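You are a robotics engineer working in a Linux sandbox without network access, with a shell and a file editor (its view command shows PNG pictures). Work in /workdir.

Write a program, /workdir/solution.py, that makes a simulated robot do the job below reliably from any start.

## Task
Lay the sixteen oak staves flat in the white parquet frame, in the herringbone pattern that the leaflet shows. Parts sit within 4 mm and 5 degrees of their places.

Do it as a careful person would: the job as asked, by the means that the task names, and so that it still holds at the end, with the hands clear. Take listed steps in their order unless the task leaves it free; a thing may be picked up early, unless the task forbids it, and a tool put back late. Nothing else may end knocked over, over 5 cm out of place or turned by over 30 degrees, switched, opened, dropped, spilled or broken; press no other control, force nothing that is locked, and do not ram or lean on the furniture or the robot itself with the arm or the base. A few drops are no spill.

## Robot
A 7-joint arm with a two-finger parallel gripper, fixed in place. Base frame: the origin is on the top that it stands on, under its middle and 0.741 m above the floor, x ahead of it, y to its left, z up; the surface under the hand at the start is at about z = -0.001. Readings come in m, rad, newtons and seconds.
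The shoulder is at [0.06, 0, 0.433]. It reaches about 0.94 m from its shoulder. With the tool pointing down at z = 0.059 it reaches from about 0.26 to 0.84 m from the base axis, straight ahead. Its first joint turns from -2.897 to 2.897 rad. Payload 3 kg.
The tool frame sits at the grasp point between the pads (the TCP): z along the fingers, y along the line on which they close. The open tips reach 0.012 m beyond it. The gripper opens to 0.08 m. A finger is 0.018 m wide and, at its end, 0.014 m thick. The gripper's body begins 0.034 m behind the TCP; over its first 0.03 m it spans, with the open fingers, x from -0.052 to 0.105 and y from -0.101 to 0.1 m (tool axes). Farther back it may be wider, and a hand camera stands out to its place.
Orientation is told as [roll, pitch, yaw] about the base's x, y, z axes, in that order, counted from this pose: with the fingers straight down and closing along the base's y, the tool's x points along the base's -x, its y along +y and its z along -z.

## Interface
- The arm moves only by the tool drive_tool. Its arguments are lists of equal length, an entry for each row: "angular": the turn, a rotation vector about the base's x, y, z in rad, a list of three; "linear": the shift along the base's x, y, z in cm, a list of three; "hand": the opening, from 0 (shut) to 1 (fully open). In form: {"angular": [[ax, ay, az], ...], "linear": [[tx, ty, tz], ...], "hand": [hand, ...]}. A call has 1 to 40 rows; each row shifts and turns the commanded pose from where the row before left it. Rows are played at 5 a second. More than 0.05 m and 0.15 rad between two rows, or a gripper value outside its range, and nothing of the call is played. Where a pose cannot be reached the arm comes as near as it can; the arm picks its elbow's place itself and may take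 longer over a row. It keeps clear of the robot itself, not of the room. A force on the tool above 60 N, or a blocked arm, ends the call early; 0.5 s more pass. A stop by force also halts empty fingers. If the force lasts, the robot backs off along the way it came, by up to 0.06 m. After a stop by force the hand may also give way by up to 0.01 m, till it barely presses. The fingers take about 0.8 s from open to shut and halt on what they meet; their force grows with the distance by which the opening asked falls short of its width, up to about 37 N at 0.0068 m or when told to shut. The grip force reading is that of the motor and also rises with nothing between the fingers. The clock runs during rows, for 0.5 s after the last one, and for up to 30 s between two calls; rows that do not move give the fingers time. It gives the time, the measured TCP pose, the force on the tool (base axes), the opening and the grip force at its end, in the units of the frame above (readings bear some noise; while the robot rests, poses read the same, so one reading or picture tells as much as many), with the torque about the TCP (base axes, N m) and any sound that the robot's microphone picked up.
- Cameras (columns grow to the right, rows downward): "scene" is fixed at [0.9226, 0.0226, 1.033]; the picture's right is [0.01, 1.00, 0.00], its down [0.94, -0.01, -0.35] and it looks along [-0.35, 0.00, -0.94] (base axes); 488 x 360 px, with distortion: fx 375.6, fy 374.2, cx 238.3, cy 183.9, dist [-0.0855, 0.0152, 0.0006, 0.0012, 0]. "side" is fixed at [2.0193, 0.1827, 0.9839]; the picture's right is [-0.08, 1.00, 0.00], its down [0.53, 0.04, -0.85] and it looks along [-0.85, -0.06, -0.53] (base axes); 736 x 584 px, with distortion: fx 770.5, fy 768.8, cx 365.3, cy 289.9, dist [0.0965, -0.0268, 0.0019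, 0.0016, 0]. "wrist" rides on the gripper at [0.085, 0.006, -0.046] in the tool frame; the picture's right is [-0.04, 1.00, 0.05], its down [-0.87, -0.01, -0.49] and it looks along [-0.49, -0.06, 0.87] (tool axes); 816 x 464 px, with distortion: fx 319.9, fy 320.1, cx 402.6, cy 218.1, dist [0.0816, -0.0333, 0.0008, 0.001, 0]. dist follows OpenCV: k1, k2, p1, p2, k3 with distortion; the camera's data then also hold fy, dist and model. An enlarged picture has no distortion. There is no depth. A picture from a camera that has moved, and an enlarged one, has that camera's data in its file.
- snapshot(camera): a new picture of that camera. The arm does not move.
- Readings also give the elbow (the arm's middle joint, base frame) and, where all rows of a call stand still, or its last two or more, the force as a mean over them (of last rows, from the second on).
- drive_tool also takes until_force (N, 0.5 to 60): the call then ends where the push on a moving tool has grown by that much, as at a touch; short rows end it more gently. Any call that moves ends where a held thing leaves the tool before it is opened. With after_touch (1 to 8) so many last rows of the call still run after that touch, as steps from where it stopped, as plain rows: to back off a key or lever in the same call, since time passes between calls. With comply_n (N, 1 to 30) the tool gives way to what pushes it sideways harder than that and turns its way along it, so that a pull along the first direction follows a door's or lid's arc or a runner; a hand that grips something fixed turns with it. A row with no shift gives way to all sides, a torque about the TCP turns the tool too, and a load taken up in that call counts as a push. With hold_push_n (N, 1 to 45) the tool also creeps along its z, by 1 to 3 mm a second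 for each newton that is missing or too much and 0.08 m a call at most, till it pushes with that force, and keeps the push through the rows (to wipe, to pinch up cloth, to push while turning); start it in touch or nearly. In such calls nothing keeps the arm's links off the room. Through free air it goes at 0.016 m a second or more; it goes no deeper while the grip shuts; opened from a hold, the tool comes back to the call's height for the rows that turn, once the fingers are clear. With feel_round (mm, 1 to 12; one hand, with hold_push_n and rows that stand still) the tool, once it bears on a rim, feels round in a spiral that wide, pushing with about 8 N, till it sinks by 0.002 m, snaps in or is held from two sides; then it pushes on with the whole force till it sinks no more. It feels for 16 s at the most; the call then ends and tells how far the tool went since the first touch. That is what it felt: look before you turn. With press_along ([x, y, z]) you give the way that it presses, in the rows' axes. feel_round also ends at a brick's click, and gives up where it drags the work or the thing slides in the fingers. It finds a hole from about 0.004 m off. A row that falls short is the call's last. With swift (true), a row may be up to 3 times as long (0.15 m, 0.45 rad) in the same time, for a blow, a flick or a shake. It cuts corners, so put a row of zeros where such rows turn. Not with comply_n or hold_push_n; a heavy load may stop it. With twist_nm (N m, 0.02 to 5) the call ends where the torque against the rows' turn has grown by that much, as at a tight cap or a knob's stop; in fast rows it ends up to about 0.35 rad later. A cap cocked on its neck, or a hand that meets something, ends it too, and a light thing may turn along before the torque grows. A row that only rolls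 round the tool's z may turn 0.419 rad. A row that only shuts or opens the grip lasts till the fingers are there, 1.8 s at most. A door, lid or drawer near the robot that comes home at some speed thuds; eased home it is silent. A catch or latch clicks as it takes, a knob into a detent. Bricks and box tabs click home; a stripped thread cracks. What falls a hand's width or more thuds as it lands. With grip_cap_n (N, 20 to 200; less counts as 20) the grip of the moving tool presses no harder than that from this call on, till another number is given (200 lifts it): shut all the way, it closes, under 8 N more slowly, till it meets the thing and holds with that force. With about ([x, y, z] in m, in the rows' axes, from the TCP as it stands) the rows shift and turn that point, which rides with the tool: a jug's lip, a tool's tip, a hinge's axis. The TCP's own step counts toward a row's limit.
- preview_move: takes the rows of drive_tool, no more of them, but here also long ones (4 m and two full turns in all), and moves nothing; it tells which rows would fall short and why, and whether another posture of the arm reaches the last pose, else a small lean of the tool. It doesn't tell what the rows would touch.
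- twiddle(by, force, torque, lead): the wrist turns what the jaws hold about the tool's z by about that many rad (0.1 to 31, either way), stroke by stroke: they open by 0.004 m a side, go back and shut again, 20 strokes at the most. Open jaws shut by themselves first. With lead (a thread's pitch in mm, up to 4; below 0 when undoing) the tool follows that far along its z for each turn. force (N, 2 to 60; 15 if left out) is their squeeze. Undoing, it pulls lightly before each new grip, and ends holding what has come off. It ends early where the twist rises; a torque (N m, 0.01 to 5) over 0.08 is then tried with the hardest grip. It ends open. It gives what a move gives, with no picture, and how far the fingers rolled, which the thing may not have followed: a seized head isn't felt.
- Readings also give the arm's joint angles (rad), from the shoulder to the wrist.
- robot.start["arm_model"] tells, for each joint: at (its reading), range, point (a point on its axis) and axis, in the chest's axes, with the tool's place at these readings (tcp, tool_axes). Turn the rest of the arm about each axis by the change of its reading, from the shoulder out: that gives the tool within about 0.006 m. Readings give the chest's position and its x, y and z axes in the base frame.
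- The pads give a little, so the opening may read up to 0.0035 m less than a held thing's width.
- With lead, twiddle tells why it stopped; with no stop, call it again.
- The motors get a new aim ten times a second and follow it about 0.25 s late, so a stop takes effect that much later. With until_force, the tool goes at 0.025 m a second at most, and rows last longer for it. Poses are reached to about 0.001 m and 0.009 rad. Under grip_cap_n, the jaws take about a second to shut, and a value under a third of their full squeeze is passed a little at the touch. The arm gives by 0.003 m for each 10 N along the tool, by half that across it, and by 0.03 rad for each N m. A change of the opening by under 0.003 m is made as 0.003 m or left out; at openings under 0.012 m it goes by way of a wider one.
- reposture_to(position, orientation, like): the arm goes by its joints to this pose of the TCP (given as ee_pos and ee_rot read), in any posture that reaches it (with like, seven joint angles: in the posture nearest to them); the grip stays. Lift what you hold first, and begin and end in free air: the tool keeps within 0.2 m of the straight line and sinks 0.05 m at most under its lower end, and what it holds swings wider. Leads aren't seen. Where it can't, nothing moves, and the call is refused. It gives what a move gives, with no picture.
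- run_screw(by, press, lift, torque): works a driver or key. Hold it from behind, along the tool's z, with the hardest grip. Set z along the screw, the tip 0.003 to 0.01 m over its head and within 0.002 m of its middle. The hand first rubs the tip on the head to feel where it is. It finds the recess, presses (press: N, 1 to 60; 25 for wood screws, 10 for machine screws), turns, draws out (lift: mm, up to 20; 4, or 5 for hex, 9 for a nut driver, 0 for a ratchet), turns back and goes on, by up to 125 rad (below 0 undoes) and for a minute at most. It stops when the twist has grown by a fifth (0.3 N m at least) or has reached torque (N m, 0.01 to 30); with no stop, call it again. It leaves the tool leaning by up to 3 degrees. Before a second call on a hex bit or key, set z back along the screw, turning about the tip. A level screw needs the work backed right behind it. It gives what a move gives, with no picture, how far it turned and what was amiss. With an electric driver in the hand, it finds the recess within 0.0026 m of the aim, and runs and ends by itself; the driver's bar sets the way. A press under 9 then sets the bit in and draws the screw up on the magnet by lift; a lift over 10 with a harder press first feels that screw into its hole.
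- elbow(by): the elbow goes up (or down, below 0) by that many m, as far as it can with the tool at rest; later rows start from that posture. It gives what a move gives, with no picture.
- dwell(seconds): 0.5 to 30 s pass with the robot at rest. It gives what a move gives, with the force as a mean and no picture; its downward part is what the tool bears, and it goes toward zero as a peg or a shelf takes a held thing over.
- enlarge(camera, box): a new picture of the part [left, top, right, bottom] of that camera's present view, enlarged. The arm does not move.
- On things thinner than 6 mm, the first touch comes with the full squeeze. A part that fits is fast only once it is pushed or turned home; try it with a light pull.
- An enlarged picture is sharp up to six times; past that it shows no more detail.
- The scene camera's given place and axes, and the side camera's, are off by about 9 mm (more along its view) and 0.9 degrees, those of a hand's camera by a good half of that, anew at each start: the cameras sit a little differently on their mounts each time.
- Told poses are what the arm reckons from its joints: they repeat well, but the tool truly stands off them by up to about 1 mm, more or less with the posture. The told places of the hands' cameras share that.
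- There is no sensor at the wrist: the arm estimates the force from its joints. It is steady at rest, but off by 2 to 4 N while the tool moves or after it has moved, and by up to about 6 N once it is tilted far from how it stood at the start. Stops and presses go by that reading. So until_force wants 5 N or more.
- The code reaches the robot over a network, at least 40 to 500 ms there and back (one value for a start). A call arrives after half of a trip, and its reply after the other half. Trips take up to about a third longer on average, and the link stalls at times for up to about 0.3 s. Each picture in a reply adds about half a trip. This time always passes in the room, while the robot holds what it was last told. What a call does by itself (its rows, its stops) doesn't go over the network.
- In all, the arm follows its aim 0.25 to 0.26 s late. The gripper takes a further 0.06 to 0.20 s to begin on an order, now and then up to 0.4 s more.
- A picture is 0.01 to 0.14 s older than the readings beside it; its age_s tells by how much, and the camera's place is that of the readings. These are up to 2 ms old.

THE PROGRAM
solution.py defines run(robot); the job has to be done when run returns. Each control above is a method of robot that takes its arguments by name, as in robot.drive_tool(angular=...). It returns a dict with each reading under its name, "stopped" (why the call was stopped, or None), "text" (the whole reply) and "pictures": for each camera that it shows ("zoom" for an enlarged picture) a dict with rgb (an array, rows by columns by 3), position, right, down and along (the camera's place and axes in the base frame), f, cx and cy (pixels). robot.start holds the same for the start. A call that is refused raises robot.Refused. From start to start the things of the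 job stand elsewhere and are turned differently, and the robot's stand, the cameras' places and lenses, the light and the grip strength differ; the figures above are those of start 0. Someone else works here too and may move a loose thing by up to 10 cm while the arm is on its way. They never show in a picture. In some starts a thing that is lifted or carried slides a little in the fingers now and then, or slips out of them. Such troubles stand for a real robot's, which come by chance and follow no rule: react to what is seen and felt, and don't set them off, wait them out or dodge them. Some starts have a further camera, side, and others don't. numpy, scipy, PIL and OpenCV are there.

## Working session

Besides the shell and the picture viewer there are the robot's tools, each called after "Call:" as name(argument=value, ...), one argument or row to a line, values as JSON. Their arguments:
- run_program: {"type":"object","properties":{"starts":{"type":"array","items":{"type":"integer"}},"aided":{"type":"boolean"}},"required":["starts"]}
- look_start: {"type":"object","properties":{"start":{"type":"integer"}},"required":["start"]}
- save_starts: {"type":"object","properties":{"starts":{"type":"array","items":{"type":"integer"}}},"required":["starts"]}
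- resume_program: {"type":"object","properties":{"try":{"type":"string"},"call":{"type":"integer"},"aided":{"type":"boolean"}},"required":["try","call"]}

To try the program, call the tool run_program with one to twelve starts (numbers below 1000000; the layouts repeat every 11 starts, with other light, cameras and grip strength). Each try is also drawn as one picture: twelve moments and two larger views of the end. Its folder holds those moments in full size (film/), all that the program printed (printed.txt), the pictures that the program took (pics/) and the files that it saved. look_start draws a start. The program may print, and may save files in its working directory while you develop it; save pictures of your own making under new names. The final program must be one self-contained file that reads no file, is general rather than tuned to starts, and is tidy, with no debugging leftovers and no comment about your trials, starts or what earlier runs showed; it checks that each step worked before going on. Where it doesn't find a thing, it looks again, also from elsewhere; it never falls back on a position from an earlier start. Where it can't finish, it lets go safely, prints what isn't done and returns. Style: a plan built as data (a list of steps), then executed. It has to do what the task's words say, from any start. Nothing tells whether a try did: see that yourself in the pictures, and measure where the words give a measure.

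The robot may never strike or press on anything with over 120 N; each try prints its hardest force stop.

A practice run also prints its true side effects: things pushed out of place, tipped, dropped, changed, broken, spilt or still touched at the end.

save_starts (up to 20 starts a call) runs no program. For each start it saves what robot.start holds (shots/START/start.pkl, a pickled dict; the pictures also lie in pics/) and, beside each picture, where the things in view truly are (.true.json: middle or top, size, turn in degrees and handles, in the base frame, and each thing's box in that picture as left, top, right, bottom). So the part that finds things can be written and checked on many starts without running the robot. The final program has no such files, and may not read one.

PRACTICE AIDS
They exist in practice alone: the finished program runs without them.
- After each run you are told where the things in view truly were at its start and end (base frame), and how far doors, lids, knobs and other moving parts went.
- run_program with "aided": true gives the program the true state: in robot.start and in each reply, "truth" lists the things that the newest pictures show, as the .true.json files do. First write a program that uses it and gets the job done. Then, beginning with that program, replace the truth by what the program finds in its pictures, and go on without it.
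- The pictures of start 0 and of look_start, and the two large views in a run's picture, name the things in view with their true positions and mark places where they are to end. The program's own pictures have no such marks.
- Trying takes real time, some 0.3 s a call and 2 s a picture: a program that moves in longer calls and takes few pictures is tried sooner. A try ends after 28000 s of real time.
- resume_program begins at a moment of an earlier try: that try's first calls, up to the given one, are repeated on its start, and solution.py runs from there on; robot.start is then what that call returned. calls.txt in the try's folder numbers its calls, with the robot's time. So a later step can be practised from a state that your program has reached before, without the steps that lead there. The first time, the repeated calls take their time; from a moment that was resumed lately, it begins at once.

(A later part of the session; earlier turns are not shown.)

```bash
cd /workdir && cat src/f_bench.py
```

```text
# ---------------------------------------------------------------- what is known of the bench

GRIP_DEPTH = 0.008
HOVER = 0.04
PINCH_GAP = 0.072
ENTRY_GAP = 0.0025
MOST_PACKING = 0.002
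CLEAR_BORDER = 0.105
TALLEST_THING = 0.27
HALF_TURN = [0, 0, 0, 0, 0, np.pi]


def laying_order(places):
    """From the back left corner to the front right one, in the leaflet's stages of five, five and six."""
    def ahead_of(first, second):
        apart = (second.middle - first.middle) * [1, -1]
        beside = abs(apart) < (first.span + second.span) / 2
        return (beside[1] and apart[0] > 0) or (beside[0] and apart[1] > 0)

    ranked, order = sorted(places, key=lambda place: place.middle @ [1, -1]), []
    for stage in (ranked[:5], ranked[5:10], ranked[10:]):
        while stage:
            order.append(next(place for place in stage if not any(ahead_of(other, place) for other in stage)))
            stage.remove(order[-1])
    return order


@dataclass(eq=False)
class Bench:
    """Laid staves are kept in the frame's axes, all else in the base frame."""
    frame: Box = None
    sheet: Box = None
    palette: Palette = None
    outline: np.ndarray = None
    fence: list = field(default_factory=list)
    places: list = field(default_factory=list)
    loose: list = field(default_factory=list)
    clutter: list = field(default_factory=list)
    laid: dict = field(default_factory=dict)

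    @property
    def scale(self):
        return scale_of(self.frame)

    def spot(self, x, y, height=0.0):
        return at_height(self.frame.world([x, y, 0]), self.frame.bottom + height)

    def on_frame(self, box):
        return box.carried(self.frame.centre, self.frame.axes)

    def in_frame(self, box):
        return box.relative(self.frame.centre, self.frame.axes)

    def staves(self, but=None):
        laid = [self.on_frame(stave) for place, stave in self.laid.items() if place is not but]
        return laid + [stave for stave in self.loose if stave is not but]

    def missing(self):
        """How many staves of each kind the pattern needs beyond those that are known."""
        return (collections.Counter(place.kind for place in self.places)
                - collections.Counter(stave.kind for stave in self.staves()))

    def leaflet_parts(self):
        """The sheet and its prop; till it is found, all the room where it may stand."""
        if self.sheet is None:
            return [self.on_frame(Box.between([-0.3, 0.17, 0], [0.32, 0.45, 0.26]))]
        wide, high, _ = self.sheet.half
        parts = Box.between([-wide, -high, -0.016], [wide, high, 0]), Box.between([-wide, -high, -0.11], [wide, 0, 0])
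        return [part.carried(self.sheet.centre, self.sheet.axes) for part in parts]

    def covers(self, but=None):
        return [*STAND, self.sheet, *frame_parts(self.frame)[1:], *self.staves(but)]

    def obstacles(self, but=None):
        if self.frame is None:
            return [*STAND, Box.between([-1, -1, -1], [1, 1, TALLEST_THING])]
        return [*self.fence, *self.leaflet_parts(), *STAND, *self.supports(but)]

    def supports(self, but=None):
        """The low things and, last, the table."""
        table = Box.between([-2, -2, -1], [2, 2, self.frame.bottom])
        return [*self.staves(but), *frame_parts(self.frame), *self.clutter, table]

    def stake_out(self):
        """Widens the outline of the kit to all its parts, and fences off the table beyond, where tall things stand."""
        corners = [box.corners()[:, :2] for box in (self.frame, *self.loose)]
        corners += [] if self.outline is None else [self.outline]
        self.outline = cv2.convexHull(np.vstack(corners).astype(np.float32))[:, 0]
        self.fence = []
        for angle in np.radians(np.arange(0, 360, 30)):
            axes = self.frame.axes @ turn_z(angle)
            edge = (self.outline @ axes[:2, 0]).max() + CLEAR_BORDER
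            self.fence.append(Box.between([edge, -2, -1], [edge + 2, 2, TALLEST_THING]).carried(np.zeros(3), axes))

    def astray(self, stave):
        """Whether a loose stave lies otherwise than flat on the table."""
        return stave.top > self.frame.bottom + THICK * self.scale + 0.005

    def place_of(self, stave):
        """The open place in which a loose stave happens to lie, or nearly so."""
        stave = self.in_frame(stave)
        for place in self.places:
            ideal = self.ideal(place)
            yaw = wrap(stave.yaw - ideal.yaw, np.pi / 2 if stave.cells == 1 else np.pi)
            if place not in self.laid and place.kind == stave.kind and abs(stave.top - ideal.top) < 0.004 \
                    and abs(yaw) < 0.15 and norm(stave.centre - ideal.centre) < 0.01:
                return place
        return None

    def laid_near(self, box, within):
        return {place for place, stave in self.laid.items()
                if box.distance(self.on_frame(stave).skin(0.01)).min() < within}

    def on_table(self, point):
        """Whether the point lies within the outline of the kit, and so surely on the table."""
        return cv2.pointPolygonTest(self.outline, (float(point[0]), float(point[1])), True) > 0.012

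    def ideal(self, place):
        half = stave_half(place.cells, self.scale)
        height = FRAME_FLOOR * self.scale - self.frame.half[2] + half[2]
        return Stave(np.append(place.middle * PITCH * self.scale, height), turn_z(0 if place.across else np.pi / 2),
                     half, place.cells, place.pale)

    def leeway(self, place):
        """How far the stave's middle can go from its ideal place, down and up each of the frame's axes."""
        ideal = self.ideal(place)
        reach = (abs(ideal.axes) @ ideal.half)[:2]
        limits = np.outer([1, 1], [-1, 1]) * FRAME_INNER * self.scale / 2
        for (other, stave), axis in itertools.product(self.laid.items(), (0, 1)):
            apart = other.middle - place.middle
            if other is not place and abs(apart[1 - axis]) < (other.span + place.span)[1 - axis] / 2:
                skin = stave.skin(0.01)
                facing = skin[abs(skin[:, 1 - axis] - ideal.centre[1 - axis]) < reach[1 - axis], axis]
                if apart[axis] < 0:
                    limits[axis, 0] = facing.max(initial=limits[axis, 0])
                else:
                    limits[axis, 1] = facing.min(initial=limits[axis, 1])
        return limits + np.outer(reach, [1, -1]) - ideal.centre[:2, None]

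    def slot(self, place):
        """Where to lower the stave, and where to slide it so that the staves still to come have room."""
        entry, home = np.zeros(3), np.zeros(3)
        for axis, (low, high) in enumerate(self.leeway(place)):
            waiting = {np.sign((other.middle - place.middle)[axis]) for other in self.places
                       if other is not place and other not in self.laid
                       and abs(other.middle - place.middle)[1 - axis] < (other.span + place.span)[1 - axis] / 2}
            gap = min(ENTRY_GAP, (high - low) / 2)
            entry[axis] = np.clip(0, low + gap, high - gap)
            home[axis] = np.clip(0, low + min(gap, JOINT), high - min(gap, JOINT))
            if len(waiting) == 1:
                home[axis] = max(low - 0.0003, -MOST_PACKING) if waiting == {1} else min(high + 0.0003, MOST_PACKING)
        ideal = self.ideal(place)
        return [self.on_frame(replace(ideal, centre=ideal.centre + shift)) for shift in (entry, home)]


# ---------------------------------------------------------------- choosing grips and drags

@dataclass(eq=False)
class Grip:
    stave: Stave
    pose: Pose
    opening: float
    cost: float


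@dataclass(eq=False)
class Drag:
    """The fingertips take a stave along from `start` to `end`: shut on its top, or from an opening by its sides."""
    stave: Stave
    moved: Stave
    start: Pose
    end: Pose
    opening: float = 0.0

    @property
    def skim(self):
        """The lift with which the fingertips pass over the stave."""
        return (0.02 if self.opening else 0.008) * UP


def grips(arm, stave, obstacles, worst=2.5, margin=0.002):
    """For each way round that the hand can take the top of the stave's sides, the easiest grip."""
    options = [((along / 0.024) ** 2 + (0.002 / play) ** 2, along, play)
               for along in np.arange(-4, 5) * 0.008 for play in (0.008, 0.005, 0.003, 0.002)
               if abs(along) < stave.half[0] - 0.014]
    for yaw in np.radians((0, 180, 90, 270) if stave.cells == 1 else (0, 180)):
        for cost, along, play in sorted(option for option in options if option[0] < worst):
            pose = Pose(stave.world([along, 0, stave.half[2] + TIP - GRIP_DEPTH]), stave.axes @ tool_axes(yaw))
            opening = 2 * (stave.half[1] + play)
            if finger_room(pose, opening, obstacles) > margin + 0.5 * (play - 0.002) and all(
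                    arm.fits(pose.shifted(height * UP), opening, obstacles, margin) for height in (0, HOVER)):
                yield Grip(stave, pose, opening, cost)
                break


def easy_to_grip(arm, stave, obstacles):
    return any(grips(arm, stave, obstacles, worst=0.17, margin=0.004))


def placing(arm, bench, place, held):
    """Whether the held stave goes in turned by half a turn, and how far short of its place for lack of room."""
    home, obstacles = bench.slot(place)[1], [*bench.leaflet_parts(), *STAND]
    backwards = bool(abs(wrap(pose_for(held, home).angles[0] - bench.frame.yaw - np.pi / 4)) > np.pi / 2)
    for short, turned in itertools.product(np.arange(0, 0.05, 0.006), (backwards, not backwards)):
        pose = pose_for(held, home.nudged(HALF_TURN) if turned else home).shifted(-short * bench.frame.axes[:, 1])
        if arm.fits(pose, PITCH, obstacles):
            return turned, short
    return None


def has_slipped(slant, slipped):
    """Whether a stave has stayed behind under fingertips with nearly that lean and roll."""
    return any(norm(np.abs(slant) - other) < 0.12 for other in slipped)


def presses(arm, stave, obstacles, slipped=()):
    """Ways to press on the stave's top with shut fingertips, as poses and points of contact, best first.

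    Far leant fingertips hold only with a corner.
    """
    tips = np.vstack([box.corners() for box in finger_boxes(0)[:2]])
    span = np.array([np.pi, 1.1, 0.8, 0.012, 0.012])

    def press(values):
        axes = tool_axes(heading(stave.centre - SHOULDER) + values[0], *values[1:3])
        corners = tips @ axes.T
        point = stave.world([*values[3:] / max(1, norm(values[3:]) / (stave.half[1] - 0.005)), stave.half[2]])
        return Pose(point - corners[corners[:, 2] < corners[:, 2].min() + 0.001].mean(axis=0), axes), point

    def merit(values):
        if (abs(values[1]) > 0.62 and abs(values[2]) < 0.3) or has_slipped(values[1:3], slipped):
            return -1
        room = hand_room(press(values)[0], 0, obstacles) + 0.0015
        return min(room, 0.01) - np.clip(room, 0, 0.01) * (abs(values) @ [0.005, 0.25, 0.35, 10, 10])

    upright = [np.array([yaw, 0, 0, 0, 0]) for yaw in np.radians(sorted(range(-105, 200, 15), key=abs))]
    easy = [press(values) for values in upright if arm.fits(press(values)[0], 0, obstacles, margin=0)]
    if len(easy) >= 6:
        return easy
    chance = np.random.default_rng()
    kept, tries = [], [*upright, *chance.uniform(-span, span, (5000, 5))]
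    for shrink in (0.15, 0.1, 0.07, 0.05, 0.03, 0.02, 0.01, 0.01):
        ranked, kept = sorted(kept + [(merit(values), values) for values in tries], key=lambda item: -item[0]), []
        for worth, values in ranked:
            alike = [other for _, other in kept if norm((values - other)[:3]) < 0.3]
            if len(alike) < 5 and all(norm((values - other)[3:]) > 0.004 for other in alike) \
                    and arm.fits(press(values)[0], 0, obstacles, margin=-1):
                kept.append((worth, values))
                if len(kept) == 50:
                    break
        tries = [values + chance.normal(size=5) * shrink * [1, 1, 1, 0.04, 0.04] for _, values in kept * 25]
    return [press(values) for worth, values in kept if worth > 0]


def pinches(arm, stave, obstacles, slipped=()):
    """Poses with the open fingers round a square stave, at any angle to its sides, least leant first."""
    if stave.cells > 1 or stave.on_edge:
        return []
    leans = [lean for lean in sorted(np.arange(-11, 12) * 0.1, key=abs) if not has_slipped((lean, 0), slipped)]
    turns = [tool_axes(stave.yaw + yaw, lean) for lean in leans for yaw in np.radians(np.arange(0, 360, 15))]
    poses = [Pose(stave.world([0, 0, stave.half[2] - 0.002]) - 0.003 * axes[:, 2], axes) for axes in turns]
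    return [pose for pose in poses if arm.fits(pose, PINCH_GAP, obstacles)][:40]


def clear_drag(arm, stave, moved, obstacles, start, opening):
    """The drag from that start, if the hand stays clear all along the way."""
    swing = turn_z(moved.yaw - stave.yaw)
    end = Pose(moved.centre + swing @ (start.position - stave.centre), swing @ start.axes)
    drag = Drag(stave, moved, start, end, opening)
    clear = abs(end.angles[0] - start.angles[0]) < 2 and all(
        arm.fits(pose.shifted(lift), opening, obstacles, margin=0.001 if opening else -0.002)
        for lift in (0, drag.skim) for pose in [start, *straight(start, end, 0.02, 0.3)[::-1]])
    return drag if clear else None


def pinching_drag(arm, stave, moved, obstacles, starts):
    return first_of(clear_drag(arm, stave, moved, obstacles, start, PINCH_GAP) for start in starts)


def pressing_drag(arm, stave, moved, obstacles, starts):
    """The first of the presses, if possible set a little back, that stays clear and does not tip the stave."""
    way = (moved.centre - stave.centre) / max(norm(moved.centre - stave.centre), 1e-6)
    return first_of(clear_drag(arm, stave, moved, obstacles, pose.shifted(-back * way), 0)
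                    for (pose, point), back in itertools.product(starts, (0.007, 0))
                    if stave.distance(point + np.outer([-0.004 - back, 0.0135 - back], way)).max() < 0.001)


def slides_freely(bench, stave, moved, obstacles):
    start, end = stave.skin(0.012), moved.skin(0.012)
    low = [box for box in obstacles if box.top > stave.bottom + 0.004]

    def room(points):
        return min(room_round(points, low), norm(points[:, :2]).min() - FOOT_RADIUS)

    least = min(room(start) - 0.001, 0.003)
    return bench.on_table(moved.centre) and all(room(start + part * (end - start)) > least
                                                for part in (1, 0.5, 0.25, 0.75, 0.1))


def downhill_drag(arm, bench, stave):
    """Draws a leaning stave off what it leans on."""
    level = replace(stave, centre=at_height(stave.centre, stave.top - stave.half[2]), axes=turn_z(stave.yaw))
    bearing = heading(stave.axes[:, 2]) + np.random.default_rng().uniform(-0.6, 0.6)
    moved, obstacles = replace(level, centre=level.centre + 0.02 * turn_z(bearing)[:, 0]), bench.obstacles(but=stave)
    drag = pressing_drag(arm, level, moved, obstacles, presses(arm, level, obstacles))
    return drag and replace(drag, stave=stave)


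def freeing_slides(arm, bench, stave, movers):
    """Slides of the movers after which the stave is easy to grip, even if they fall a little short; shortest first."""
    others = {mover: bench.obstacles(but=mover) for mover in movers}
    options = itertools.product(movers, (0.02, 0.035, 0.05, 0.065, 0.08, 0.1, 0.125, 0.15, 0.18, 0.22),
                                (0, -0.4, 0.4, -0.8, 0.8), np.radians(np.arange(0, 360, 15)))
    for mover, length, swing, bearing in sorted(options, key=lambda option: option[1] + 0.1 * abs(option[2])):
        moved, short = (mover.nudged([far * np.cos(bearing), far * np.sin(bearing), 0, 0, 0, swing])
                        for far in (length, length - 0.01))
        freed = short if mover is stave else stave
        if slides_freely(bench, mover, moved, others[mover]) \
                and easy_to_grip(arm, freed, [box for box in (short, *others[mover]) if box is not freed]):
            yield mover, moved


def first_slides(arm, bench, stave):
    """Slides of the stave over a part of a way that would free it if no other staves lay about."""
    goals = itertools.islice(freeing_slides(arm, replace(bench, loose=[stave]), stave, [stave]), 30)
    for part, (_, goal) in itertools.product((0.8, 0.6, 0.4, 0.3, 0.2), goals):
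        moved = replace(stave, centre=stave.centre + part * (goal.centre - stave.centre))
        if slides_freely(bench, stave, moved, bench.obstacles(but=stave)):
            yield stave, moved


def freeing_drag(arm, bench, stave, slipped=()):
    """A drag, of the stave or a neighbour, that makes it easy to grip or at least brings that nearer."""
    if stave.tilt > 0.08:
        return downhill_drag(arm, bench, stave)
    movers = [stave]
    if easy_to_grip(arm, stave, replace(bench, loose=[]).obstacles()):
        movers = [other for other in bench.loose if room_round(stave.skin(0.01), [other]) < 0.025]
    for find_starts, find_drag in ((pinches, pinching_drag), (presses, pressing_drag)):
        starts = {mover: find_starts(arm, mover, bench.obstacles(but=mover), slipped) for mover in movers}
        slides = itertools.chain(freeing_slides(arm, bench, stave, list(filter(starts.get, movers))),
                                 first_slides(arm, bench, stave) if starts[stave] else ())
        drag = first_of(find_drag(arm, mover, moved, bench.obstacles(but=mover), starts[mover])
                        for mover, moved in slides)
        if drag:
            return drag
    return None


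def parking(arm, bench, stave, held, keep_off=None):
    """The nearest free spot on the table where the stave can be put down, laid over if on edge, and taken again."""
    obstacles = bench.obstacles(but=stave)
    spots = plane_grid(bench.spot(0, 0, stave.half[2]), bench.frame.axes, (0.46, 0.24), 0.015).reshape(-1, 3)
    spots = [spot for spot in spots[np.argsort(norm(spots - stave.centre))]
             if bench.on_table(spot) and (keep_off is None or norm(spot - keep_off) > 0.26)]
    for room, spot, yaw in itertools.product((0.024, 0.006), spots, np.radians((90, 270, 0, 180))):
        parked = replace(stave, centre=spot, axes=bench.frame.axes @ turn_z(yaw))
        taken = parked.nudged([0, 0.02, 0, 0, 0, 0]).grown([0, 0.02, 0]) if stave.on_edge else parked
        if all(map(bench.on_table, taken.grown(-0.014).corners())) \
                and room_round(taken.skin(0.012), obstacles[:-1]) > room \
                and arm.fits(pose_for(held, parked), 0.056, obstacles) \
                and (room < 0.01 or easy_to_grip(arm, parked, obstacles)):
            return parked
    return None
```

```bash
cd /workdir && cat src/a_geometry.py src/g_eyes.py
```

```text
"""Lays sixteen oak staves in the parquet frame, in the pattern that the leaflet shows.

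The hand camera is calibrated on the frame, the pattern is read off the leaflet, and a list of
steps is built from it. Each stave is taken by the top of its sides, lowered a little off its
place, slid home, let go and checked.
"""
import collections
import contextlib
import functools
import itertools
from dataclasses import dataclass, field, replace

import cv2
import numpy as np
from scipy import ndimage
from scipy.optimize import least_squares
from scipy.spatial.transform import Rotation

# The kit's proportions in m; its scale is measured on the frame.
STAVES = 16
CELLS = 6
PITCH = 0.040
JOINT = 0.0005
THICK = 0.022
BEVEL = 0.0015
FRAME_OUTER = 0.277
FRAME_INNER = 0.241
FRAME_HIGH = 0.024
FRAME_FLOOR = 0.012

# The gripper.
FULL_GAP = 0.08
TIP = 0.012
FINGER_WIDE = 0.018
FINGER_THICK = 0.014

UP = np.array([0.0, 0.0, 1.0])
DOWNWARD = np.diag([-1.0, 1.0, -1.0])
SIGNS = np.array(list(itertools.product((-1.0, 1.0), repeat=3)))


class Setback(Exception):
    """A step did not work out; it may be tried again, after a new look at `point` if one is given."""

    def __init__(self, reason, point=None):
        super().__init__(reason)
        self.point = point


# ---------------------------------------------------------------- geometry

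def turn(vector):
    return cv2.Rodrigues(np.asarray(vector, float))[0]


def turn_z(angle):
    return turn([0.0, 0.0, angle])


def turn_between(start, end):
    return Rotation.from_matrix(end @ start.T).as_rotvec()


def tool_axes(yaw, lean=0.0, roll=0.0):
    """The tool pointing down; a positive lean swings the fingers away from the camera's side."""
    return turn_z(yaw) @ turn([0.0, -lean, 0.0]) @ turn([roll, 0.0, 0.0]) @ DOWNWARD


def heading(vector):
    return float(np.arctan2(vector[1], vector[0]))


def wrap(angle, period=2 * np.pi):
    return (angle + period / 2) % period - period / 2


def norm(vectors):
    return np.sqrt(np.sum(np.square(vectors), axis=-1))


def share(flags):
    return float(np.mean(flags)) if len(flags) else 0.0


def first_of(results):
    return next(filter(None, results), None)


def at_height(point, z):
    return np.array([point[0], point[1], z])


@functools.lru_cache(maxsize=None)
def cube_skin(*counts):
    grid = np.array(list(itertools.product(*(np.linspace(-1, 1, count) for count in counts))))
    return grid[abs(grid).max(axis=1) == 1]


@dataclass(eq=False)
class Box:
    centre: np.ndarray
    axes: np.ndarray
    half: np.ndarray

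    @staticmethod
    def between(low, high):
        low, high = np.array(low, float), np.array(high, float)
        return Box((low + high) / 2, np.eye(3), abs(high - low) / 2)

    @property
    def yaw(self):
        return heading(self.axes[:, 0])

    @property
    def top(self):
        return self.centre[2] + abs(self.axes[2]) @ self.half

    @property
    def bottom(self):
        return self.centre[2] - abs(self.axes[2]) @ self.half

    def local(self, points):
        return (points - self.centre) @ self.axes

    def world(self, points):
        return self.centre + np.asarray(points) @ self.axes.T

    def corners(self):
        return self.world(SIGNS * self.half)

    def grown(self, by):
        return replace(self, half=self.half + by)

    def nudged(self, change):
        """Shifted along its own axes and turned about them."""
        return replace(self, centre=self.world(change[:3]), axes=self.axes @ turn(change[3:6]))

    def carried(self, origin, axes):
        """Given in a moving frame, now in that frame's parent."""
        return replace(self, centre=origin + axes @ self.centre, axes=axes @ self.axes)

    def relative(self, origin, axes):
        return replace(self, centre=(self.centre - origin) @ axes, axes=axes.T @ self.axes)

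    def distance(self, points):
        beyond = abs(self.local(points)) - self.half
        return norm(np.maximum(beyond, 0)) + np.minimum(beyond.max(axis=-1), 0)

    def hides(self, eye, points):
        start = self.local(eye)
        step = self.local(points) - start
        step = np.where(abs(step) < 1e-9, 1e-9, step)
        first, second = (-self.half - start) / step, (self.half - start) / step
        enter = np.minimum(first, second).max(axis=-1)
        leave = np.maximum(first, second).min(axis=-1)
        return (enter < leave) & (enter < 1) & (leave > 0)

    def offset(self, other):
        """How far any corner is from the other box's, along one of the axes."""
        return abs(self.local(other.corners()) - SIGNS * self.half).max()

    def skin(self, spacing):
        """Points spread over the faces."""
        return self.world(cube_skin(*(int(2 * h / spacing) + 2 for h in self.half)) * self.half)


@dataclass(eq=False)
class Stave(Box):
    """Its x runs along its grain and its z points up."""
    cells: int = 1
    pale: bool = False

    @property
    def kind(self):
        return stave_name(self.cells, self.pale)

    @property
    def on_edge(self):
        return self.half[1] < self.half[2]

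    @property
    def tilt(self):
        return float(np.arccos(min(1.0, abs(self.axes[2, 2]))))


def stave_name(cells, pale):
    return f"{('square', 'short', 'long')[cells - 1]} {'pale' if pale else 'dark'} stave"


def stave_half(cells, scale):
    return np.array([cells * PITCH - JOINT, PITCH - JOINT, THICK]) * scale / 2


def frame_box(x, y, table, yaw, scale):
    """The frame; its x runs along the labelled side and its y away from the label."""
    half = np.array([FRAME_OUTER, FRAME_OUTER, FRAME_HIGH]) * scale / 2
    return Box(np.array([x, y, table + half[2]]), turn_z(yaw), half)


def scale_of(frame):
    return 2 * frame.half[0] / FRAME_OUTER


def frame_parts(frame):
    """The floor and the four rims."""
    outer, high = frame.half[0], frame.half[2]
    inner = FRAME_INNER * scale_of(frame) / 2
    parts = [Box.between([-outer, -outer, -high], [outer, outer, FRAME_FLOOR * scale_of(frame) - high])]
    rim = Box.between([inner, -outer, -high], [outer, outer, high])
    parts += [rim.carried(np.zeros(3), turn_z(k * np.pi / 2)) for k in range(4)]
    return [part.carried(frame.centre, frame.axes) for part in parts]


def finger_boxes(gap):
    """Both fingertips, then both shanks, in the tool frame."""
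    inner, wide = gap / 2, FINGER_WIDE / 2
    tips = [Box.between([-wide, side * inner, -0.006], [wide, side * (inner + FINGER_THICK), TIP])
            for side in (-1, 1)]
    shanks = [Box.between([-0.0105, side * (inner + 0.008), -0.036], [0.0105, side * (inner + 0.026), -0.006])
              for side in (-1, 1)]
    return tips + shanks


# ---------------------------------------------------------------- looking

FRAME_MERIT = 0.33
STAVE_MERIT = 0.62
STRAY_MERIT = 0.7
# Views in the frame's axes: the point looked at (x, y, height), the tool's yaw and lean, the distance.
LEAFLET_VIEW = (0.0, 0.22, 0.1, np.pi / 2, 0.35, 0.33)
SURVEY_VIEWS = [(-0.28, 0.03, 0.0, -np.pi / 2, -0.55, 0.42), (0.0, 0.0, 0.0, -np.pi / 2, -0.3, 0.28),
                (0.26, 0.05, 0.0, -np.pi / 2, -0.3, 0.42), (0.28, 0.03, 0.0, 0.0, -0.1, 0.42),
                (0.0, 0.0, 0.0, 0.0, -0.1, 0.28), (-0.24, 0.06, 0.0, 2.3, -0.1, 0.42),
                (0.0, 0.0, 0.0, np.pi / 2, 0.0, 0.28)]
# Where to look for missing staves: beside the frame, then in it.
SEARCH_SPOTS = [(-0.25, -0.08), (0.25, -0.08), (-0.25, 0.1), (0.25, 0.1), (-0.42, 0.0), (0.42, 0.0), (0.0, -0.22),
                (0.07, -0.07), (-0.07, -0.07), (0.07, 0.07), (-0.07, 0.07), (-0.25, 0.26), (0.3, 0.26)]


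class Eyes:
    """Brings the hand camera to where it is needed and keeps the bench up to date."""

    def __init__(self, robot, arm, bench):
        self.robot, self.arm, self.bench = robot, arm, bench
        camera = View(robot.start["pictures"]["wrist"])
        self.camera = Box(camera.eye, camera.axes, np.zeros(3)).relative(*arm.pose)
        self.mount = None
        self.survey = []

    def view_of(self, picture):
        dump(self, picture) #D
        return View(picture, (*self.arm.pose, self.arm.gap), self.mount)

    def snap(self):
        return self.view_of(self.robot.snapshot(camera="wrist")["pictures"]["wrist"])

    def zoom(self, view, box):
        """An enlarged picture of the box, from where the view was just taken."""
        pixels = view.project(box.corners())[0]
        low = np.clip(pixels.min(axis=0) - 8, 0, view.size - 40)
        high = np.clip(pixels.max(axis=0) + 8, low + 38, view.size - 1)
        reply = self.robot.enlarge(camera="wrist", box=[int(value) for value in (*low, *high)])
        return self.view_of(reply["pictures"]["zoom"])

    def look(self, point, yaw, lean, distance):
        """A picture of the point from that side, or None where the arm cannot take one."""
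        axes, bench = tool_axes(yaw, lean), self.bench
        eye = point - distance * axes @ self.camera.axes[:, 2]
        pose = Pose(eye - axes @ self.camera.centre, axes)
        if not (self.arm.at_ease(pose) and self.arm.fits(pose, self.arm.gap, bench.obstacles(), margin=0.01)):
            return None
        try:
            self.arm.travel(pose, bench.obstacles())
        except Setback as setback:
            log('look failed', point, yaw, setback) #D
            return None
        return self.snap()

    def look_from(self, x, y, height, yaw, lean, distance):
        return self.look(self.bench.spot(x, y, height), self.bench.frame.yaw + yaw, lean, distance)

    def look_round(self, point, distance=0.3, count=2):
        """Pictures of the point from different sides."""
        views, yaws, ahead = [], [], heading(point - SHOULDER)
        for more, lean, yaw in itertools.product((0, 0.1, 0.2), (-0.25, 0, -0.5, -0.8), (0, 1.6, -1.4, 2.8)):
            eye = point - (distance + more) * tool_axes(ahead + yaw, lean) @ self.camera.axes[:, 2]
            hidden = any(box.grown(0.015).hides(eye, point) for box in (*STAND, self.bench.sheet))
            if len(views) < count and yaw not in yaws and not hidden:
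                view = self.look(point, ahead + yaw, lean, distance + more)
                if view:
                    views.append(view)
                    yaws.append(yaw)
        if not views:
            raise Setback("the hand camera cannot be brought to look there")
        return views

    def find_frame(self, hints, table=0.0):
        """Looks at the hinted points, then all round, till the frame is seen; gives it and the view."""
        sweep = [at_height(SHOULDER + 0.45 * turn_z(angle)[:, 0], table) for angle in (0, 0.6, -0.6, 1.2, -1.2)]
        for point in (*hints, *sweep):
            view = self.look(point, heading(point - SHOULDER), -0.35, 0.5)
            merit, frame = spot_frame(view, table) if view else (0, None)
            if merit > FRAME_MERIT:
                frame, ways = fit_frame(frame, [view], [0.01, 0.01, 1e-6, 0.05, 0.03], (0.008, 0.004, 0.003))
                if share(np.concatenate(ways)) > 0.5:
                    return face_label(frame, [view]), view
        raise Setback("the frame is not to be seen")

    def calibrate(self, floor=None):
        mount = np.zeros(6) if self.mount is None else self.mount
        mount, frame, agreement = calibrate_mount(self.bench.frame, self.survey, mount, floor)
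        log('calibrate', len(self.survey), mount * 1000, frame.centre, frame.yaw, scale_of(frame), agreement) #D
        if agreement < 0.7:
            raise Setback("the views of the frame do not agree")
        self.mount, self.bench.frame = mount, frame
        for view in self.survey:
            view.remount(mount)

    def track_frame(self, views, covers=()):
        """Follows small shifts of the frame; tells whether it still lies where it was."""
        covers = [box.grown(0.002) for box in (*self.bench.staves(), self.bench.sheet, *STAND, *covers)]
        frame, ways = fit_frame(self.bench.frame, views, [0.001, 0.001, 0.0001, 0.005, 1e-6],
                                (0.005, 0.002, 0.001), covers)
        log(' frame', self.bench.frame.local(frame.centre) * 1000, np.degrees(frame.yaw - self.bench.frame.yaw), *(f'{a.sum()}/{len(a)}' for a in ways)) #D
        in_place = all(len(agree) < 3 or share(agree) > 0.5 for agree in ways)
        if in_place and sum(map(sum, ways)) >= 4:
            self.bench.frame = replace(frame, centre=at_height(frame.centre, self.bench.frame.centre[2]))
        return in_place

    def refind_frame(self):
        old = self.bench.frame
        frame, view = self.find_frame([old.centre], old.bottom)
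        self.bench.frame = replace(old, centre=at_height(frame.centre, old.centre[2]), axes=frame.axes)
        self.track_frame([view, *self.look_round(frame.centre)])

    def recognise(self, stave, views, spreads, covers):
        """The stave as the views show it near its expected pose, or None; a wider search has to do clearly better."""
        best, to_beat = None, 0.6
        for spread in spreads:
            if to_beat < 1:
                found = search_pose(stave, views, spread, covers)
                found, agreement = fit_stave(found, views, spread, (0.0015, 0.001), covers)
                log(' see', stave.kind, found.relative(stave.centre, stave.axes).centre * 1000, np.degrees(turn_between(np.eye(3), stave.axes.T @ found.axes)), agreement) #D
                if agreement > to_beat and share(self.bench.palette.woodiness(face_colours(found, views, covers))) > 0.3:
                    best, to_beat = found, agreement + 0.12
        return best

    def stock(self, middle, half, views):
        """Finds anew the staves that lie flat on the table round a point; what else is found at first is clutter."""
        bench = self.bench
        area = Box(at_height(middle, bench.frame.bottom), bench.frame.axes, np.append(half, 0))
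        covers = [bench.sheet, *STAND, *filter(bench.astray, bench.loose)]
        inside = [stave for stave in bench.loose
                  if stave not in covers and area.grown([-0.05, -0.05, 0.1]).distance(stave.centre) < 0
                  and any(view.steepness(stave.centre) > 0.6 and view.shows(stave.skin(0.01), covers).all()
                          for view in views)]
        bench.loose = [stave for stave in bench.loose if stave not in inside]
        found = find_staves(area, bench.scale, views, bench.palette, [bench.frame, *covers],
                            [*bench.loose, *bench.clutter])
        shades = [shade for _, merit, shade in found if merit > STAVE_MERIT]
        if len(shades) > 0.75 * STAVES:
            bench.palette.divide = np.percentile(shades, [25, 75]).mean()
            log('shades', bench.palette.divide, np.sort(shades) * 100) #D
        for stave, merit, shade in found:
            stave.pale = bool(shade > bench.palette.divide)
            if merit < 0.8: log('  stock', stave.kind, stave.centre, merit) #D
            if merit > STAVE_MERIT and stave.kind in bench.missing():
                bench.loose.append(stave)
            elif merit > 0.4 and bench.outline is None:
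                bench.clutter.append(Box(stave.centre, stave.axes, stave.half + [0.012, 0.004, 0.008]))

    def find_stray(self, point, views):
        """Looks near the point for a missing stave that does not lie flat on the table."""
        bench, found = self.bench, []
        covers = [box.grown(-0.002) for box in bench.covers() if box is not bench.sheet] + [bench.sheet]
        for kind in bench.missing():
            model = bench.ideal(next(place for place in bench.places if place.kind == kind))
            found.append(find_fallen(model, point, views, bench.palette, bench.supports(), covers))
        merit, stave = max(found, key=lambda item: item[0], default=(0, None))
        if stave: log(' stray', stave.kind, stave.centre, stave.yaw, stave.tilt, stave.on_edge, merit) #D
        if merit > STRAY_MERIT:
            if not bench.astray(stave):
                stave.centre[2], stave.axes = bench.frame.bottom + stave.half[2], turn_z(stave.yaw)
            bench.loose.append(stave)
```

```bash
cd /workdir && cat src/b_vision.py && cat dev/ed.py dev/rec.py dev/x1.py
```

```text
# ---------------------------------------------------------------- pictures

COLOUR_MIX = np.array([[0.33, 0.34, 0.33], [1.5, -1.5, 0.0], [0.5, 0.5, -1.0]], np.float32)
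CLEAR_EDGE = 0.025


class View:
    """A picture with its camera; `hand` is the tool's place, axes and opening for a hand camera."""

    def __init__(self, picture, hand=None, mount=None):
        self.rgb = np.asarray(picture["rgb"], np.float32)
        self.size = np.array(self.rgb.shape[1::-1])
        self.focal = np.array([picture["f"], picture.get("fy", picture["f"])])
        self.middle = np.array([picture["cx"], picture["cy"]])
        self.dist = np.asarray(picture.get("dist", np.zeros(5)), float)
        told = np.column_stack([picture["right"], picture["down"], picture["along"]])
        self.told = np.asarray(picture["position"], float), Rotation.from_matrix(told).as_matrix()
        self.hand = hand
        radius = np.linspace(0, 2.2, 221)
        bent = radius * (1 + self.dist[0] * radius ** 2 + self.dist[1] * radius ** 4 + self.dist[4] * radius ** 6)
        self.widest = radius[np.argmax(np.append(np.diff(bent) < 0.002, True))]
        self.tensors = {}
        self.remount(mount)

    def remount(self, mount):
        """Corrects the told camera pose by a shift and a turn in the camera's axes."""
        margin = 0.012 if mount is None else 0.002
        mount = np.zeros(6) if mount is None else mount
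        self.eye = self.told[0] + self.told[1] @ mount[:3]
        self.axes = self.told[1] @ turn(mount[3:])
        self.fingers = []
        if self.hand:
            self.fingers = [box.grown(margin).carried(*self.hand[:2]) for box in finger_boxes(self.hand[2])]

    def project(self, points):
        """Pixels of the points, and whether each lies in the picture."""
        seen = (points - self.eye) @ self.axes
        depth = np.maximum(seen[..., 2], 1e-3)
        x, y = seen[..., 0] / depth, seen[..., 1] / depth
        square = x * x + y * y
        ahead = (seen[..., 2] > 0.01) & (square < self.widest ** 2)
        square = np.minimum(square, self.widest ** 2)
        k1, k2, p1, p2, k3 = self.dist
        gain = 1 + square * (k1 + square * (k2 + square * k3))
        pixels = np.stack([x * gain + 2 * p1 * x * y + p2 * (square + 2 * x * x),
                           y * gain + p1 * (square + 2 * y * y) + 2 * p2 * x * y], axis=-1)
        pixels = pixels * self.focal + self.middle
        return pixels, ahead & (pixels > 2).all(axis=-1) & (pixels < self.size - 3).all(axis=-1)

    def shows(self, points, covers=()):
        shown = self.project(points)[1]
        for box in (*self.fingers, *covers):
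            shown[shown] = ~box.hides(self.eye, points[shown])
        return shown

    def steepness(self, points):
        return (self.eye - points)[..., 2] / norm(self.eye - points)

    def colours(self, points):
        return sample(self.rgb, self.project(points)[0])

    def edge_merit(self, pieces, blur):
        """From 0 to 1: how clearly the colour changes across each piece of line."""
        if blur not in self.tensors:
            mixed = cv2.GaussianBlur(self.rgb @ COLOUR_MIX.T, (0, 0), blur)
            gy, gx = (g * blur / (mixed[..., :1] + 15) for g in np.gradient(mixed, axis=(0, 1)))
            self.tensors[blur] = np.dstack([(gx * gx).sum(2), (gx * gy).sum(2), (gy * gy).sum(2)])
        ends, shown = self.project(pieces)
        xx, xy, yy = np.moveaxis(sample(self.tensors[blur], ends.mean(axis=-2)), -1, 0)
        nx, ny = np.moveaxis(normals_of(ends[..., 0, :], ends[..., 1, :]), -1, 0)
        across = xx * nx * nx + 2 * xy * nx * ny + yy * ny * ny
        strength = np.sqrt(np.maximum(across - 4 * (xx + yy - across), 0))
        return np.tanh(strength / (2 * CLEAR_EDGE)) * shown.all(axis=-1)


def sample(image, pixels):
    flat = np.asarray(pixels, np.float32).reshape(-1, 2)
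    padded = np.zeros((len(flat) // 1024 + 1, 1024, 2), np.float32)
    padded.reshape(-1, 2)[:len(flat)] = np.clip(flat, -1e4, 1e4)
    values = cv2.remap(image, padded, None, cv2.INTER_LINEAR, borderMode=cv2.BORDER_REPLICATE)
    return values.reshape(-1, *image.shape[2:])[:len(flat)].reshape(*pixels.shape[:-1], *image.shape[2:])


def plane_grid(centre, axes, half, step):
    """Points on a plane; columns run along its x and rows along its y."""
    xs, ys = (np.arange(-int(h / step), int(h / step) + 1) * step for h in half[:2])
    return centre + xs[None, :, None] * axes[:, 0] + ys[:, None, None] * axes[:, 1]


def warmth(rgb):
    return np.log((rgb[..., 0] + 6) / (rgb[..., 2] + 6))


def normals_of(first, second):
    along = second - first
    along = along / np.maximum(norm(along), 1e-9)[..., None]
    return np.stack([along[..., 1], -along[..., 0]], axis=-1)


def trace_edges(view, pieces, reach, bright_side=None):
    """Finds the edge near each piece of line (n x 2 x 3): its pixel, its normal and its strength."""
    ends = view.project(pieces)[0]
    middles = view.project(pieces.mean(axis=1))[0]
    normals = normals_of(ends[:, 0], ends[:, 1])
    shares = np.linspace(0, 1, 9)[None, :, None]
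    line = view.project(pieces[:, :1] * (1 - shares) + pieces[:, 1:] * shares)[0]
    limits = np.maximum(reach * view.focal[0] / ((pieces.mean(axis=1) - view.eye) @ view.axes[:, 2]), 1.6)
    offsets = np.arange(-2 * np.ceil(limits.max()) - 5, 2 * np.ceil(limits.max()) + 6) / 2
    profiles = sample(view.rgb, line[:, None] + offsets[None, :, None, None] * normals[:, None, None]).mean(axis=2)
    slopes = 2 * ndimage.gaussian_filter1d(profiles, 1.5, axis=1, order=1)
    slopes /= profiles.mean(axis=(1, 2), keepdims=True) + 15
    if bright_side is None:
        strength = norm(slopes @ COLOUR_MIX.T)
    else:
        inward = view.project(pieces.mean(axis=1) * 0.98 + bright_side * 0.02)[0] - middles
        strength = slopes[..., 1:].mean(axis=2) * np.sign((inward * normals).sum(axis=1))[:, None]
    peaks = np.zeros(strength.shape, bool)
    peaks[:, 1:-1] = (strength[:, 1:-1] >= strength[:, :-2]) & (strength[:, 1:-1] > strength[:, 2:])
    away = abs(offsets)[None] / limits[:, None]
    merit = np.where(peaks & (away <= 1), strength * (1 - 0.5 * away ** 2), 0)
    rows, best = np.arange(len(pieces)), merit.argmax(axis=1).clip(1, len(offsets) - 2)
    before, peak, after = (strength[rows, best + k] for k in (-1, 0, 1))
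    shift = offsets[best] + 0.25 * np.clip((before - after) / np.minimum(before - 2 * peak + after, -1e-9), -1, 1)
    return middles + shift[:, None] * normals, normals, np.where(merit.max(axis=1) > 0, peak, 0)


def box_outline(half, length, margin):
    """A box's edges cut into pieces, in units of its half sizes, with the two faces at each piece."""
    pieces, faces = [], []
    for axis, first, second in itertools.product(range(3), (-1, 1), (-1, 1)):
        sides = np.eye(3)[[(axis + 1) % 3, (axis + 2) % 3]] * [[first], [second]]
        ticks = np.linspace(-1, 1, max(1, round(2 * half[axis] / length)) + 1) * (1 - margin / half[axis])
        for ends in zip(ticks, ticks[1:]):
            pieces.append(sides.sum(axis=0) + np.outer(ends, np.eye(3)[axis]))
            faces.append(sides)
    return np.array(pieces), np.array(faces)


def fit_edges(values, spread, pieces_of, reaches, bright_side=None):
    """Adjusts values till modelled edges lie on seen ones.

    pieces_of(values, reach) gives a function from values to (view, pieces) pairs. Returns the
    values and, for each piece, whether a clear edge lies on it.
    """
    prior, spread = np.array(values, float), np.asarray(spread, float)
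    values, agree = prior, np.zeros(0, bool)
    for reach in reaches:
        model = pieces_of(values, reach)
        traced = [trace_edges(view, pieces, reach, bright_side) for view, pieces in model(values)]
        if not traced:
            break
        pixels, normals, strength = (np.concatenate(part) for part in zip(*traced))
        weights = np.clip(strength / (2 * CLEAR_EDGE), 0, 1)
        slack = np.concatenate([0.5 + 0.0002 * view.focal[0] / norm(pieces[:, 0] - view.eye)
                                for view, pieces in model(values)])

        def misses(trial):
            modelled = np.concatenate([view.project(pieces.mean(axis=1))[0] for view, pieces in model(trial)])
            return ((modelled - pixels) * normals).sum(axis=1) / slack

        miss = misses(values)
        slopes = np.column_stack([(misses(values + 1e-5 * unit) - miss) / 1e-5 for unit in np.eye(len(values))])
        change = np.zeros(len(values))
        for tolerance in (8, 4, 2, 1, 1, 0.7, 0.7):
            trust = 4 * weights / (1 + ((miss + slopes @ change) / tolerance) ** 2)
            change = -np.linalg.solve(slopes.T @ (trust[:, None] * slopes) + np.diag(spread ** -2.0),
                                      slopes.T @ (trust * miss) + (values - prior) / spread ** 2)
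        values = values + change
        agree = (abs(misses(values)) < 1.8) & (strength > CLEAR_EDGE)
    return values, agree


def turned_image(image, angle):
    """The image turned about its middle on a canvas that holds it, and the map back to its pixels."""
    high, wide = image.shape[:2]
    side = int(np.hypot(high, wide)) + 1
    forward = cv2.getRotationMatrix2D(((wide - 1) / 2, (high - 1) / 2), np.degrees(angle), 1)
    forward[:, 2] += [(side - wide) / 2, (side - high) / 2]
    return cv2.warpAffine(image, forward, (side, side)), cv2.invertAffineTransform(forward)


def window_mean(image, size, offset=(0, 0)):
    """For each pixel the mean over a window of that size (x, y), that far from it."""
    kernels = []
    for length, shift in zip(size, offset):
        span = int(np.ceil(length / 2 + abs(shift)))
        weights = np.clip(length / 2 + 0.5 - abs(np.arange(-span, span + 1) - shift), 0, 1)
        kernels.append(weights / weights.sum())
    return cv2.sepFilter2D(image, -1, *kernels, borderType=cv2.BORDER_CONSTANT)


# ---------------------------------------------------------------- the frame

def spot_frame(view, table=0.0):
    """Looks for a white square ring round wood: gives its merit and the frame, labelled side unknown."""
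    step = 0.004
    grid = plane_grid(np.array([0.35, 0.0, table + FRAME_HIGH]), np.eye(3), (0.6, 0.85), step)
    rgb = view.colours(grid)
    shown = view.project(grid)[1]
    if not shown.any():
        return 0.0, None
    warm = np.clip((warmth(rgb) - np.median(warmth(rgb)[shown])) / 0.3, 0, 1)
    layers = np.dstack([np.log(rgb.min(axis=2) + 10), warm * shown]).astype(np.float32)
    best = 0.0, None
    for yaw in np.radians(np.arange(0, 90, 3)):
        image, back = turned_image(layers, yaw)
        white, wood = image[..., 0], window_mean(image[..., 1], (0.19 / step,) * 2)
        bars = [window_mean(white, size) for size in ((2, 0.2 / step), (0.2 / step, 2))]
        ridges = [np.clip(bar - np.maximum(np.roll(bar, 4, axis), np.roll(bar, -4, axis)), 0, 0.6)
                  for bar, axis in zip(bars, (1, 0))]
        for radius in range(28, 37):
            ring = sum(np.sqrt(np.roll(ridge, side * radius, axis))
                       for ridge, axis in zip(ridges, (1, 0)) for side in (-1, 1))
            _, merit, _, pixel = cv2.minMaxLoc(ring * wood / 4)
            if merit > best[0]:
                x, y = grid[0, 0, :2] + step * (back @ [*pixel, 1])
                best = merit, frame_box(x, y, table, yaw, 4 * radius * step / (FRAME_OUTER + FRAME_INNER))
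    return best


def face_label(frame, views):
    """Turns the frame's axes so that the green label lies on its -y side."""
    strip = np.array([[x, -0.945, 1] for x in np.linspace(-0.35, 0.35, 25)]) * frame.half
    options = [frame.nudged([0, 0, 0, 0, 0, k * np.pi / 2]) for k in range(4)]

    def greenness(option):
        points = option.world(strip)
        rgb = np.concatenate([view.colours(points)[view.shows(points)] for view in views])
        return np.log((rgb[:, 1] + 6) / (rgb[:, 0] + 6)).mean() if len(rgb) else -1.0

    return max(options, key=greenness)


def rim_pieces(frame, view, covers=()):
    """The pieces of the rim's outer top edge that the view shows against what lies behind it."""
    pieces, faces = box_outline(frame.half, 0.012, 0.003)
    middles = pieces.mean(axis=1)
    on_label = (middles[:, 1] < -0.99) & (abs(middles[:, 0]) < 0.52)
    outward = faces.sum(axis=1) * [1, 1, 0]
    from_within = outward @ (frame.local(view.eye) / frame.half) < 1
    keep = (middles[:, 2] > 0.99) & ~on_label & from_within
    return pieces[keep & view.shows(frame.world(middles * frame.half), covers)]


def fit_frame(frame, views, spread, reaches, covers=()):
    """Refines x, y, z, yaw and scale of the frame; gives it and, for each pair of sides, which pieces agree."""
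    chosen = []

    def moved(values):
        return replace(frame.nudged([*values[:3], 0, 0, values[3]]), half=frame.half * (1 + values[4]))

    def pieces_of(values, _):
        chosen[:] = [(view, rim_pieces(moved(values), view, covers)) for view in views]
        return lambda trial: [(view, moved(trial).world(pieces * moved(trial).half))
                              for view, pieces in chosen if len(pieces)]

    values, agree = fit_edges(np.zeros(5), spread, pieces_of, reaches, frame.world([0, 0, frame.half[2]]))
    middles = np.concatenate([pieces for _, pieces in chosen]).mean(axis=1)
    return moved(values), [agree[abs(middles[:, axis]) > 0.99] for axis in (0, 1)]


def calibrate_mount(frame, views, mount, floor=None):
    """Finds the hand camera's true seat together with the frame; `floor` is its floor's height by touch."""
    def frame_of(values):
        x, y, level, yaw, scale = values[6:]
        return frame_box(x, y, level - FRAME_FLOOR * scale, yaw, scale)

    def pieces_of(values, _):
        chosen = []
        for view in views:
            view.remount(values[:6])
            chosen.append((view, rim_pieces(frame_of(values), view, [box.grown(0.004) for box in view.fingers])))

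        def model(trial):
            box = frame_of(trial)
            for view in views:
                view.remount(trial[:6])
            return [(view, box.world(pieces * box.half)) for view, pieces in chosen if len(pieces)]

        return model

    scale = scale_of(frame)
    level = frame.bottom + FRAME_FLOOR * scale if floor is None else floor
    spread = [0.005] * 3 + [0.01] * 3 + [0.05, 0.05, 0.01 if floor is None else 0.00002, 0.2, 0.1]
    values, agree = fit_edges([*mount, *frame.centre[:2], level, frame.yaw, scale], spread, pieces_of,
                              (0.016, 0.012, 0.006, 0.003, 0.002, 0.002), frame.world([0, 0, frame.half[2]]))
    return values[:6], frame_of(values), share(agree)


import glob
def ed(name,*pairs):
    p=glob.glob(f'/workdir/src/{name}*.py')[0]; s=open(p).read()
    for a,b in zip(pairs[::2],pairs[1::2]):
        if isinstance(a,tuple):
            i=s.index(a[0]); j=s.index(a[1],i+1) if a[1] else len(s); s=s[:i]+b+s[j:]
        else:
            assert s.count(a)==1,(s.count(a),a); s=s.replace(a,b)
    open(p,'w').write(s)
from load import *
import sol
def unplain(x):
    if isinstance(x,list): return [unplain(i) for i in x]
    if isinstance(x,tuple):
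        if x[0]=='dict': return {unplain(k):unplain(v) for k,v in x[1]}
        return getattr(sol,x[0])(**{k:unplain(v) for k,v in x[1]})
    return x
def state(s):
    b,h=unplain(s); b.laid={next(p for p in b.places if p==k):v for k,v in b.laid.items()}; return b,h
class Run:
    def __init__(s,name):
        s.dir=sorted(glob.glob(f'/workdir/runs/*{name}' if '_' in str(name) else f'/workdir/runs/*_start{name}'))[-1]
        s.L=pickle.load(open(s.dir+'/log.pkl','rb')); s.start=s.L['start']
        s.pics=[f for f in sorted(glob.glob(s.dir+'/pics/*.png')+glob.glob(s.dir+'/pics/*.jpg')) if not f.split('/')[-1].startswith('000')]
    def view(s,i):
        d=s.L['snaps'][i]; return View(dict(d['pic'],rgb=cv2.imread(s.pics[i if i>=0 else i-1])[:,:,::-1]),d['hand'],d['mount'])
    def state(s,i): return state(s.L['snaps'][i]['state'])
    def arm(s,i):
        a=Arm(s); d=s.L['snaps'][i]; a.reading={'ee_pos':d['hand'][0],'ee_rot':Rotation.from_matrix(d['hand'][1]@DOWNWARD).as_euler('xyz'),'finger_gap':d['hand'][2],'joint angles':d['q']}; return a
    def shown(s,i,k=1):
        v=s.view(i); b,h=s.state(i)
        return draw(v,[b.frame,*b.staves()]+([h.carried(*v.hand[:2])] if h else []),k=k)
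def run(robot):
    job=resumed(robot); arm,b,eyes=job.arm,job.bench,job.eyes
    st=min(b.loose,key=lambda s:norm(s.centre-[.249,.031,0]))
    def drag(d,depth,step,**o):
        arm.open_to(0); job.travel(d.start.shifted(SKIM*UP))
        arm.touch(d.start.shifted(-.009*UP)); sunk=arm.pose.position[2]-d.start.position[2]; f0=arm.reading['ft_force']
        first,last=(p.shifted((sunk-depth)*UP) for p in (d.start,d.end))
        arm.drive([first]*3); f1=arm.reading['ft_force']
        s=arm.drive(straight(first,last,step)+[last],**o); f2=arm.reading['ft_force']; arm.rise(.03)
        return s and s[:70],f0,f1,f2
    for way,depth,step,o in (((0,-.05),.002,.006,{}),((.04,0),.002,.002,{}),((-.04,0),.002,.006,{}),((.04,0),.0005,.002,{}),((-.04,0),.002,.002,{}),((.04,0),.002,.003,dict(hold_push_n=7,press_along=[0,0,-1])),((-.03,0),.004,.003,{}),((.04,0),.002,.002,dict(until_force=20)),((.03,0),.005,.002,{})):
        moved=replace(st,centre=st.centre+[*way,0]); ob=b.obstacles(but=st)
        d=best_drag(arm,st,moved,ob,presses(arm,st,ob))
        if not d: print('nodrag'); continue
        r=drag(d,depth,step,**o); old=st; b.loose.remove(st); mid=(st.centre+moved.centre)/2
        eyes.stock(mid,(.16,.16),eyes.look_round(mid,.26,1)); st=min(b.loose,key=lambda s:norm(s.centre-mid))
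        print(way,depth,step,list(o),_f(old.centre[:2]),_f(d.start.angles),'->',_f((st.centre-old.centre)[:2]),*r)
        if norm(st.centre-mid)>.06: break
```

```bash
cd /workdir && cat dev/rep.py; grep -n -m12 -E "stray|park|calibrate" runs/018_start33/out.txt; grep -n -B12 -A6 -m1 " park" runs/018_start33/out.txt | cut -c1-170
```

```text
from rec import *
import re
for d in sorted(glob.glob(f'/workdir/runs/{sys.argv[1]}_start*'),key=lambda d:int(d.split('start')[-1])):
    if not glob.glob(d+'/log.pkl'): continue
    r=Run(d.split('/')[-1]); b,_=state(r.L['state']); T=r.L['end']; msg=''
    if T and b.places:
        F=[t for t in T if 'frame' in t['name']]
        if F:
            c=np.array(F[0]['centre']); E=[]
            for t in T:
                if 'stave' in t['name']: E.append(min(norm((np.array(t['centre'])-c)@b.frame.axes-b.ideal(p).centre) for p in b.places if p.kind==t['name'])*1000)
            F0=[t for t in r.start['truth'] if 'frame' in t['name']]
            msg=f'ok {sum(e<4 for e in E)}/{len(E)} worst {max([e for e in E if e<10] or [0]):.1f} frame moved {norm(np.array(F0[0]["centre"])-c)*1000:.0f}'
    print('==',d.split('/')[-1],'laid',len(b.laid),msg); step=''; n=collections.Counter()
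    for l in open(d+'/out.txt'):
        if l.startswith('STEP'): step=''.join(re.findall(r'(?:column|row) (\d)',l))
        elif re.search(sys.argv[2] if len(sys.argv)>2 else 'SETB|STOP|SOUND|Error|File|noway|^short|skim|END|failed',l): n[l[:30]]+=1; n[l[:30]]<3 and sum(n.values())<22 and print('  ',step,l.rstrip().replace('; the commanded pose is now the measured one','')[:190])
11:calibrate 9 [4.0 2.0 -4.8 -9.6 -5.6 -6.1] [0.510 0.068 0.010] 0.865 0.923 1
14:calibrate 11 [4.0 2.1 -5.1 -9.7 -5.5 -6.3] [0.510 0.068 0.011] 0.865 0.923 0.885
30: park [0.299 -0.088 0.010] False
199: stray short pale stave [0.392 -0.044 0.027] 1.46 0.297 True 0.838
203: park [0.338 -0.100 0.018] True
208: stray short pale stave [0.323 -0.122 0.017] 2.47 0.00935 True 0.997
212: park [0.320 -0.124 0.018] True
217: stray short pale stave [0.304 -0.143 0.017] 2.47 0.0163 True 0.999
221: park [0.301 -0.147 0.018] True
226: stray short pale stave [0.285 -0.167 0.017] 2.47 0.0182 True 0.99
230: park [0.282 -0.170 0.018] True
235: stray short pale stave [0.268 -0.192 0.015] 2.47 0.0424 True 0.974
18-pattern 192
19-STEP find the staves 72.1 6
20-shades 0.21 [0.6 2.7 2.8 2.8 5.0 5.6 6.2 8.4 35.2 36.7 36.8 37.1 39.3 39.4 39.8 42.4]
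21-  stock long dark stave [0.104 -0.267 0.010] 0.486
22-STEP lay the short pale stave at column 1, row 6 72.1 20
23-  pic 12
24- see short pale stave [-0.879 0.267 0.000] [-0.000 -0.000 -0.054] 1
25- grip short pale stave [0.293 -0.107 0.010] 0.0625 -0.858 [0.5 1.0 -0.2]
26-  pic 13
27- see short pale stave [-0.355 0.124 0.075] [0.002 -0.418 -0.192] 0.882
28- frame [0.026 0.709 0.003] 0.305 9/11 2/17
29-SETBACK the frame does not seem to be where it was 107 14 None
30: park [0.299 -0.088 0.010] False
31-  pic 14
32-  pic 15
33-  pic 16
34- frame [1.5 1.5 -0.0] 2.12 113/121 13/85
35-  pic 17
36-  pic 18
```

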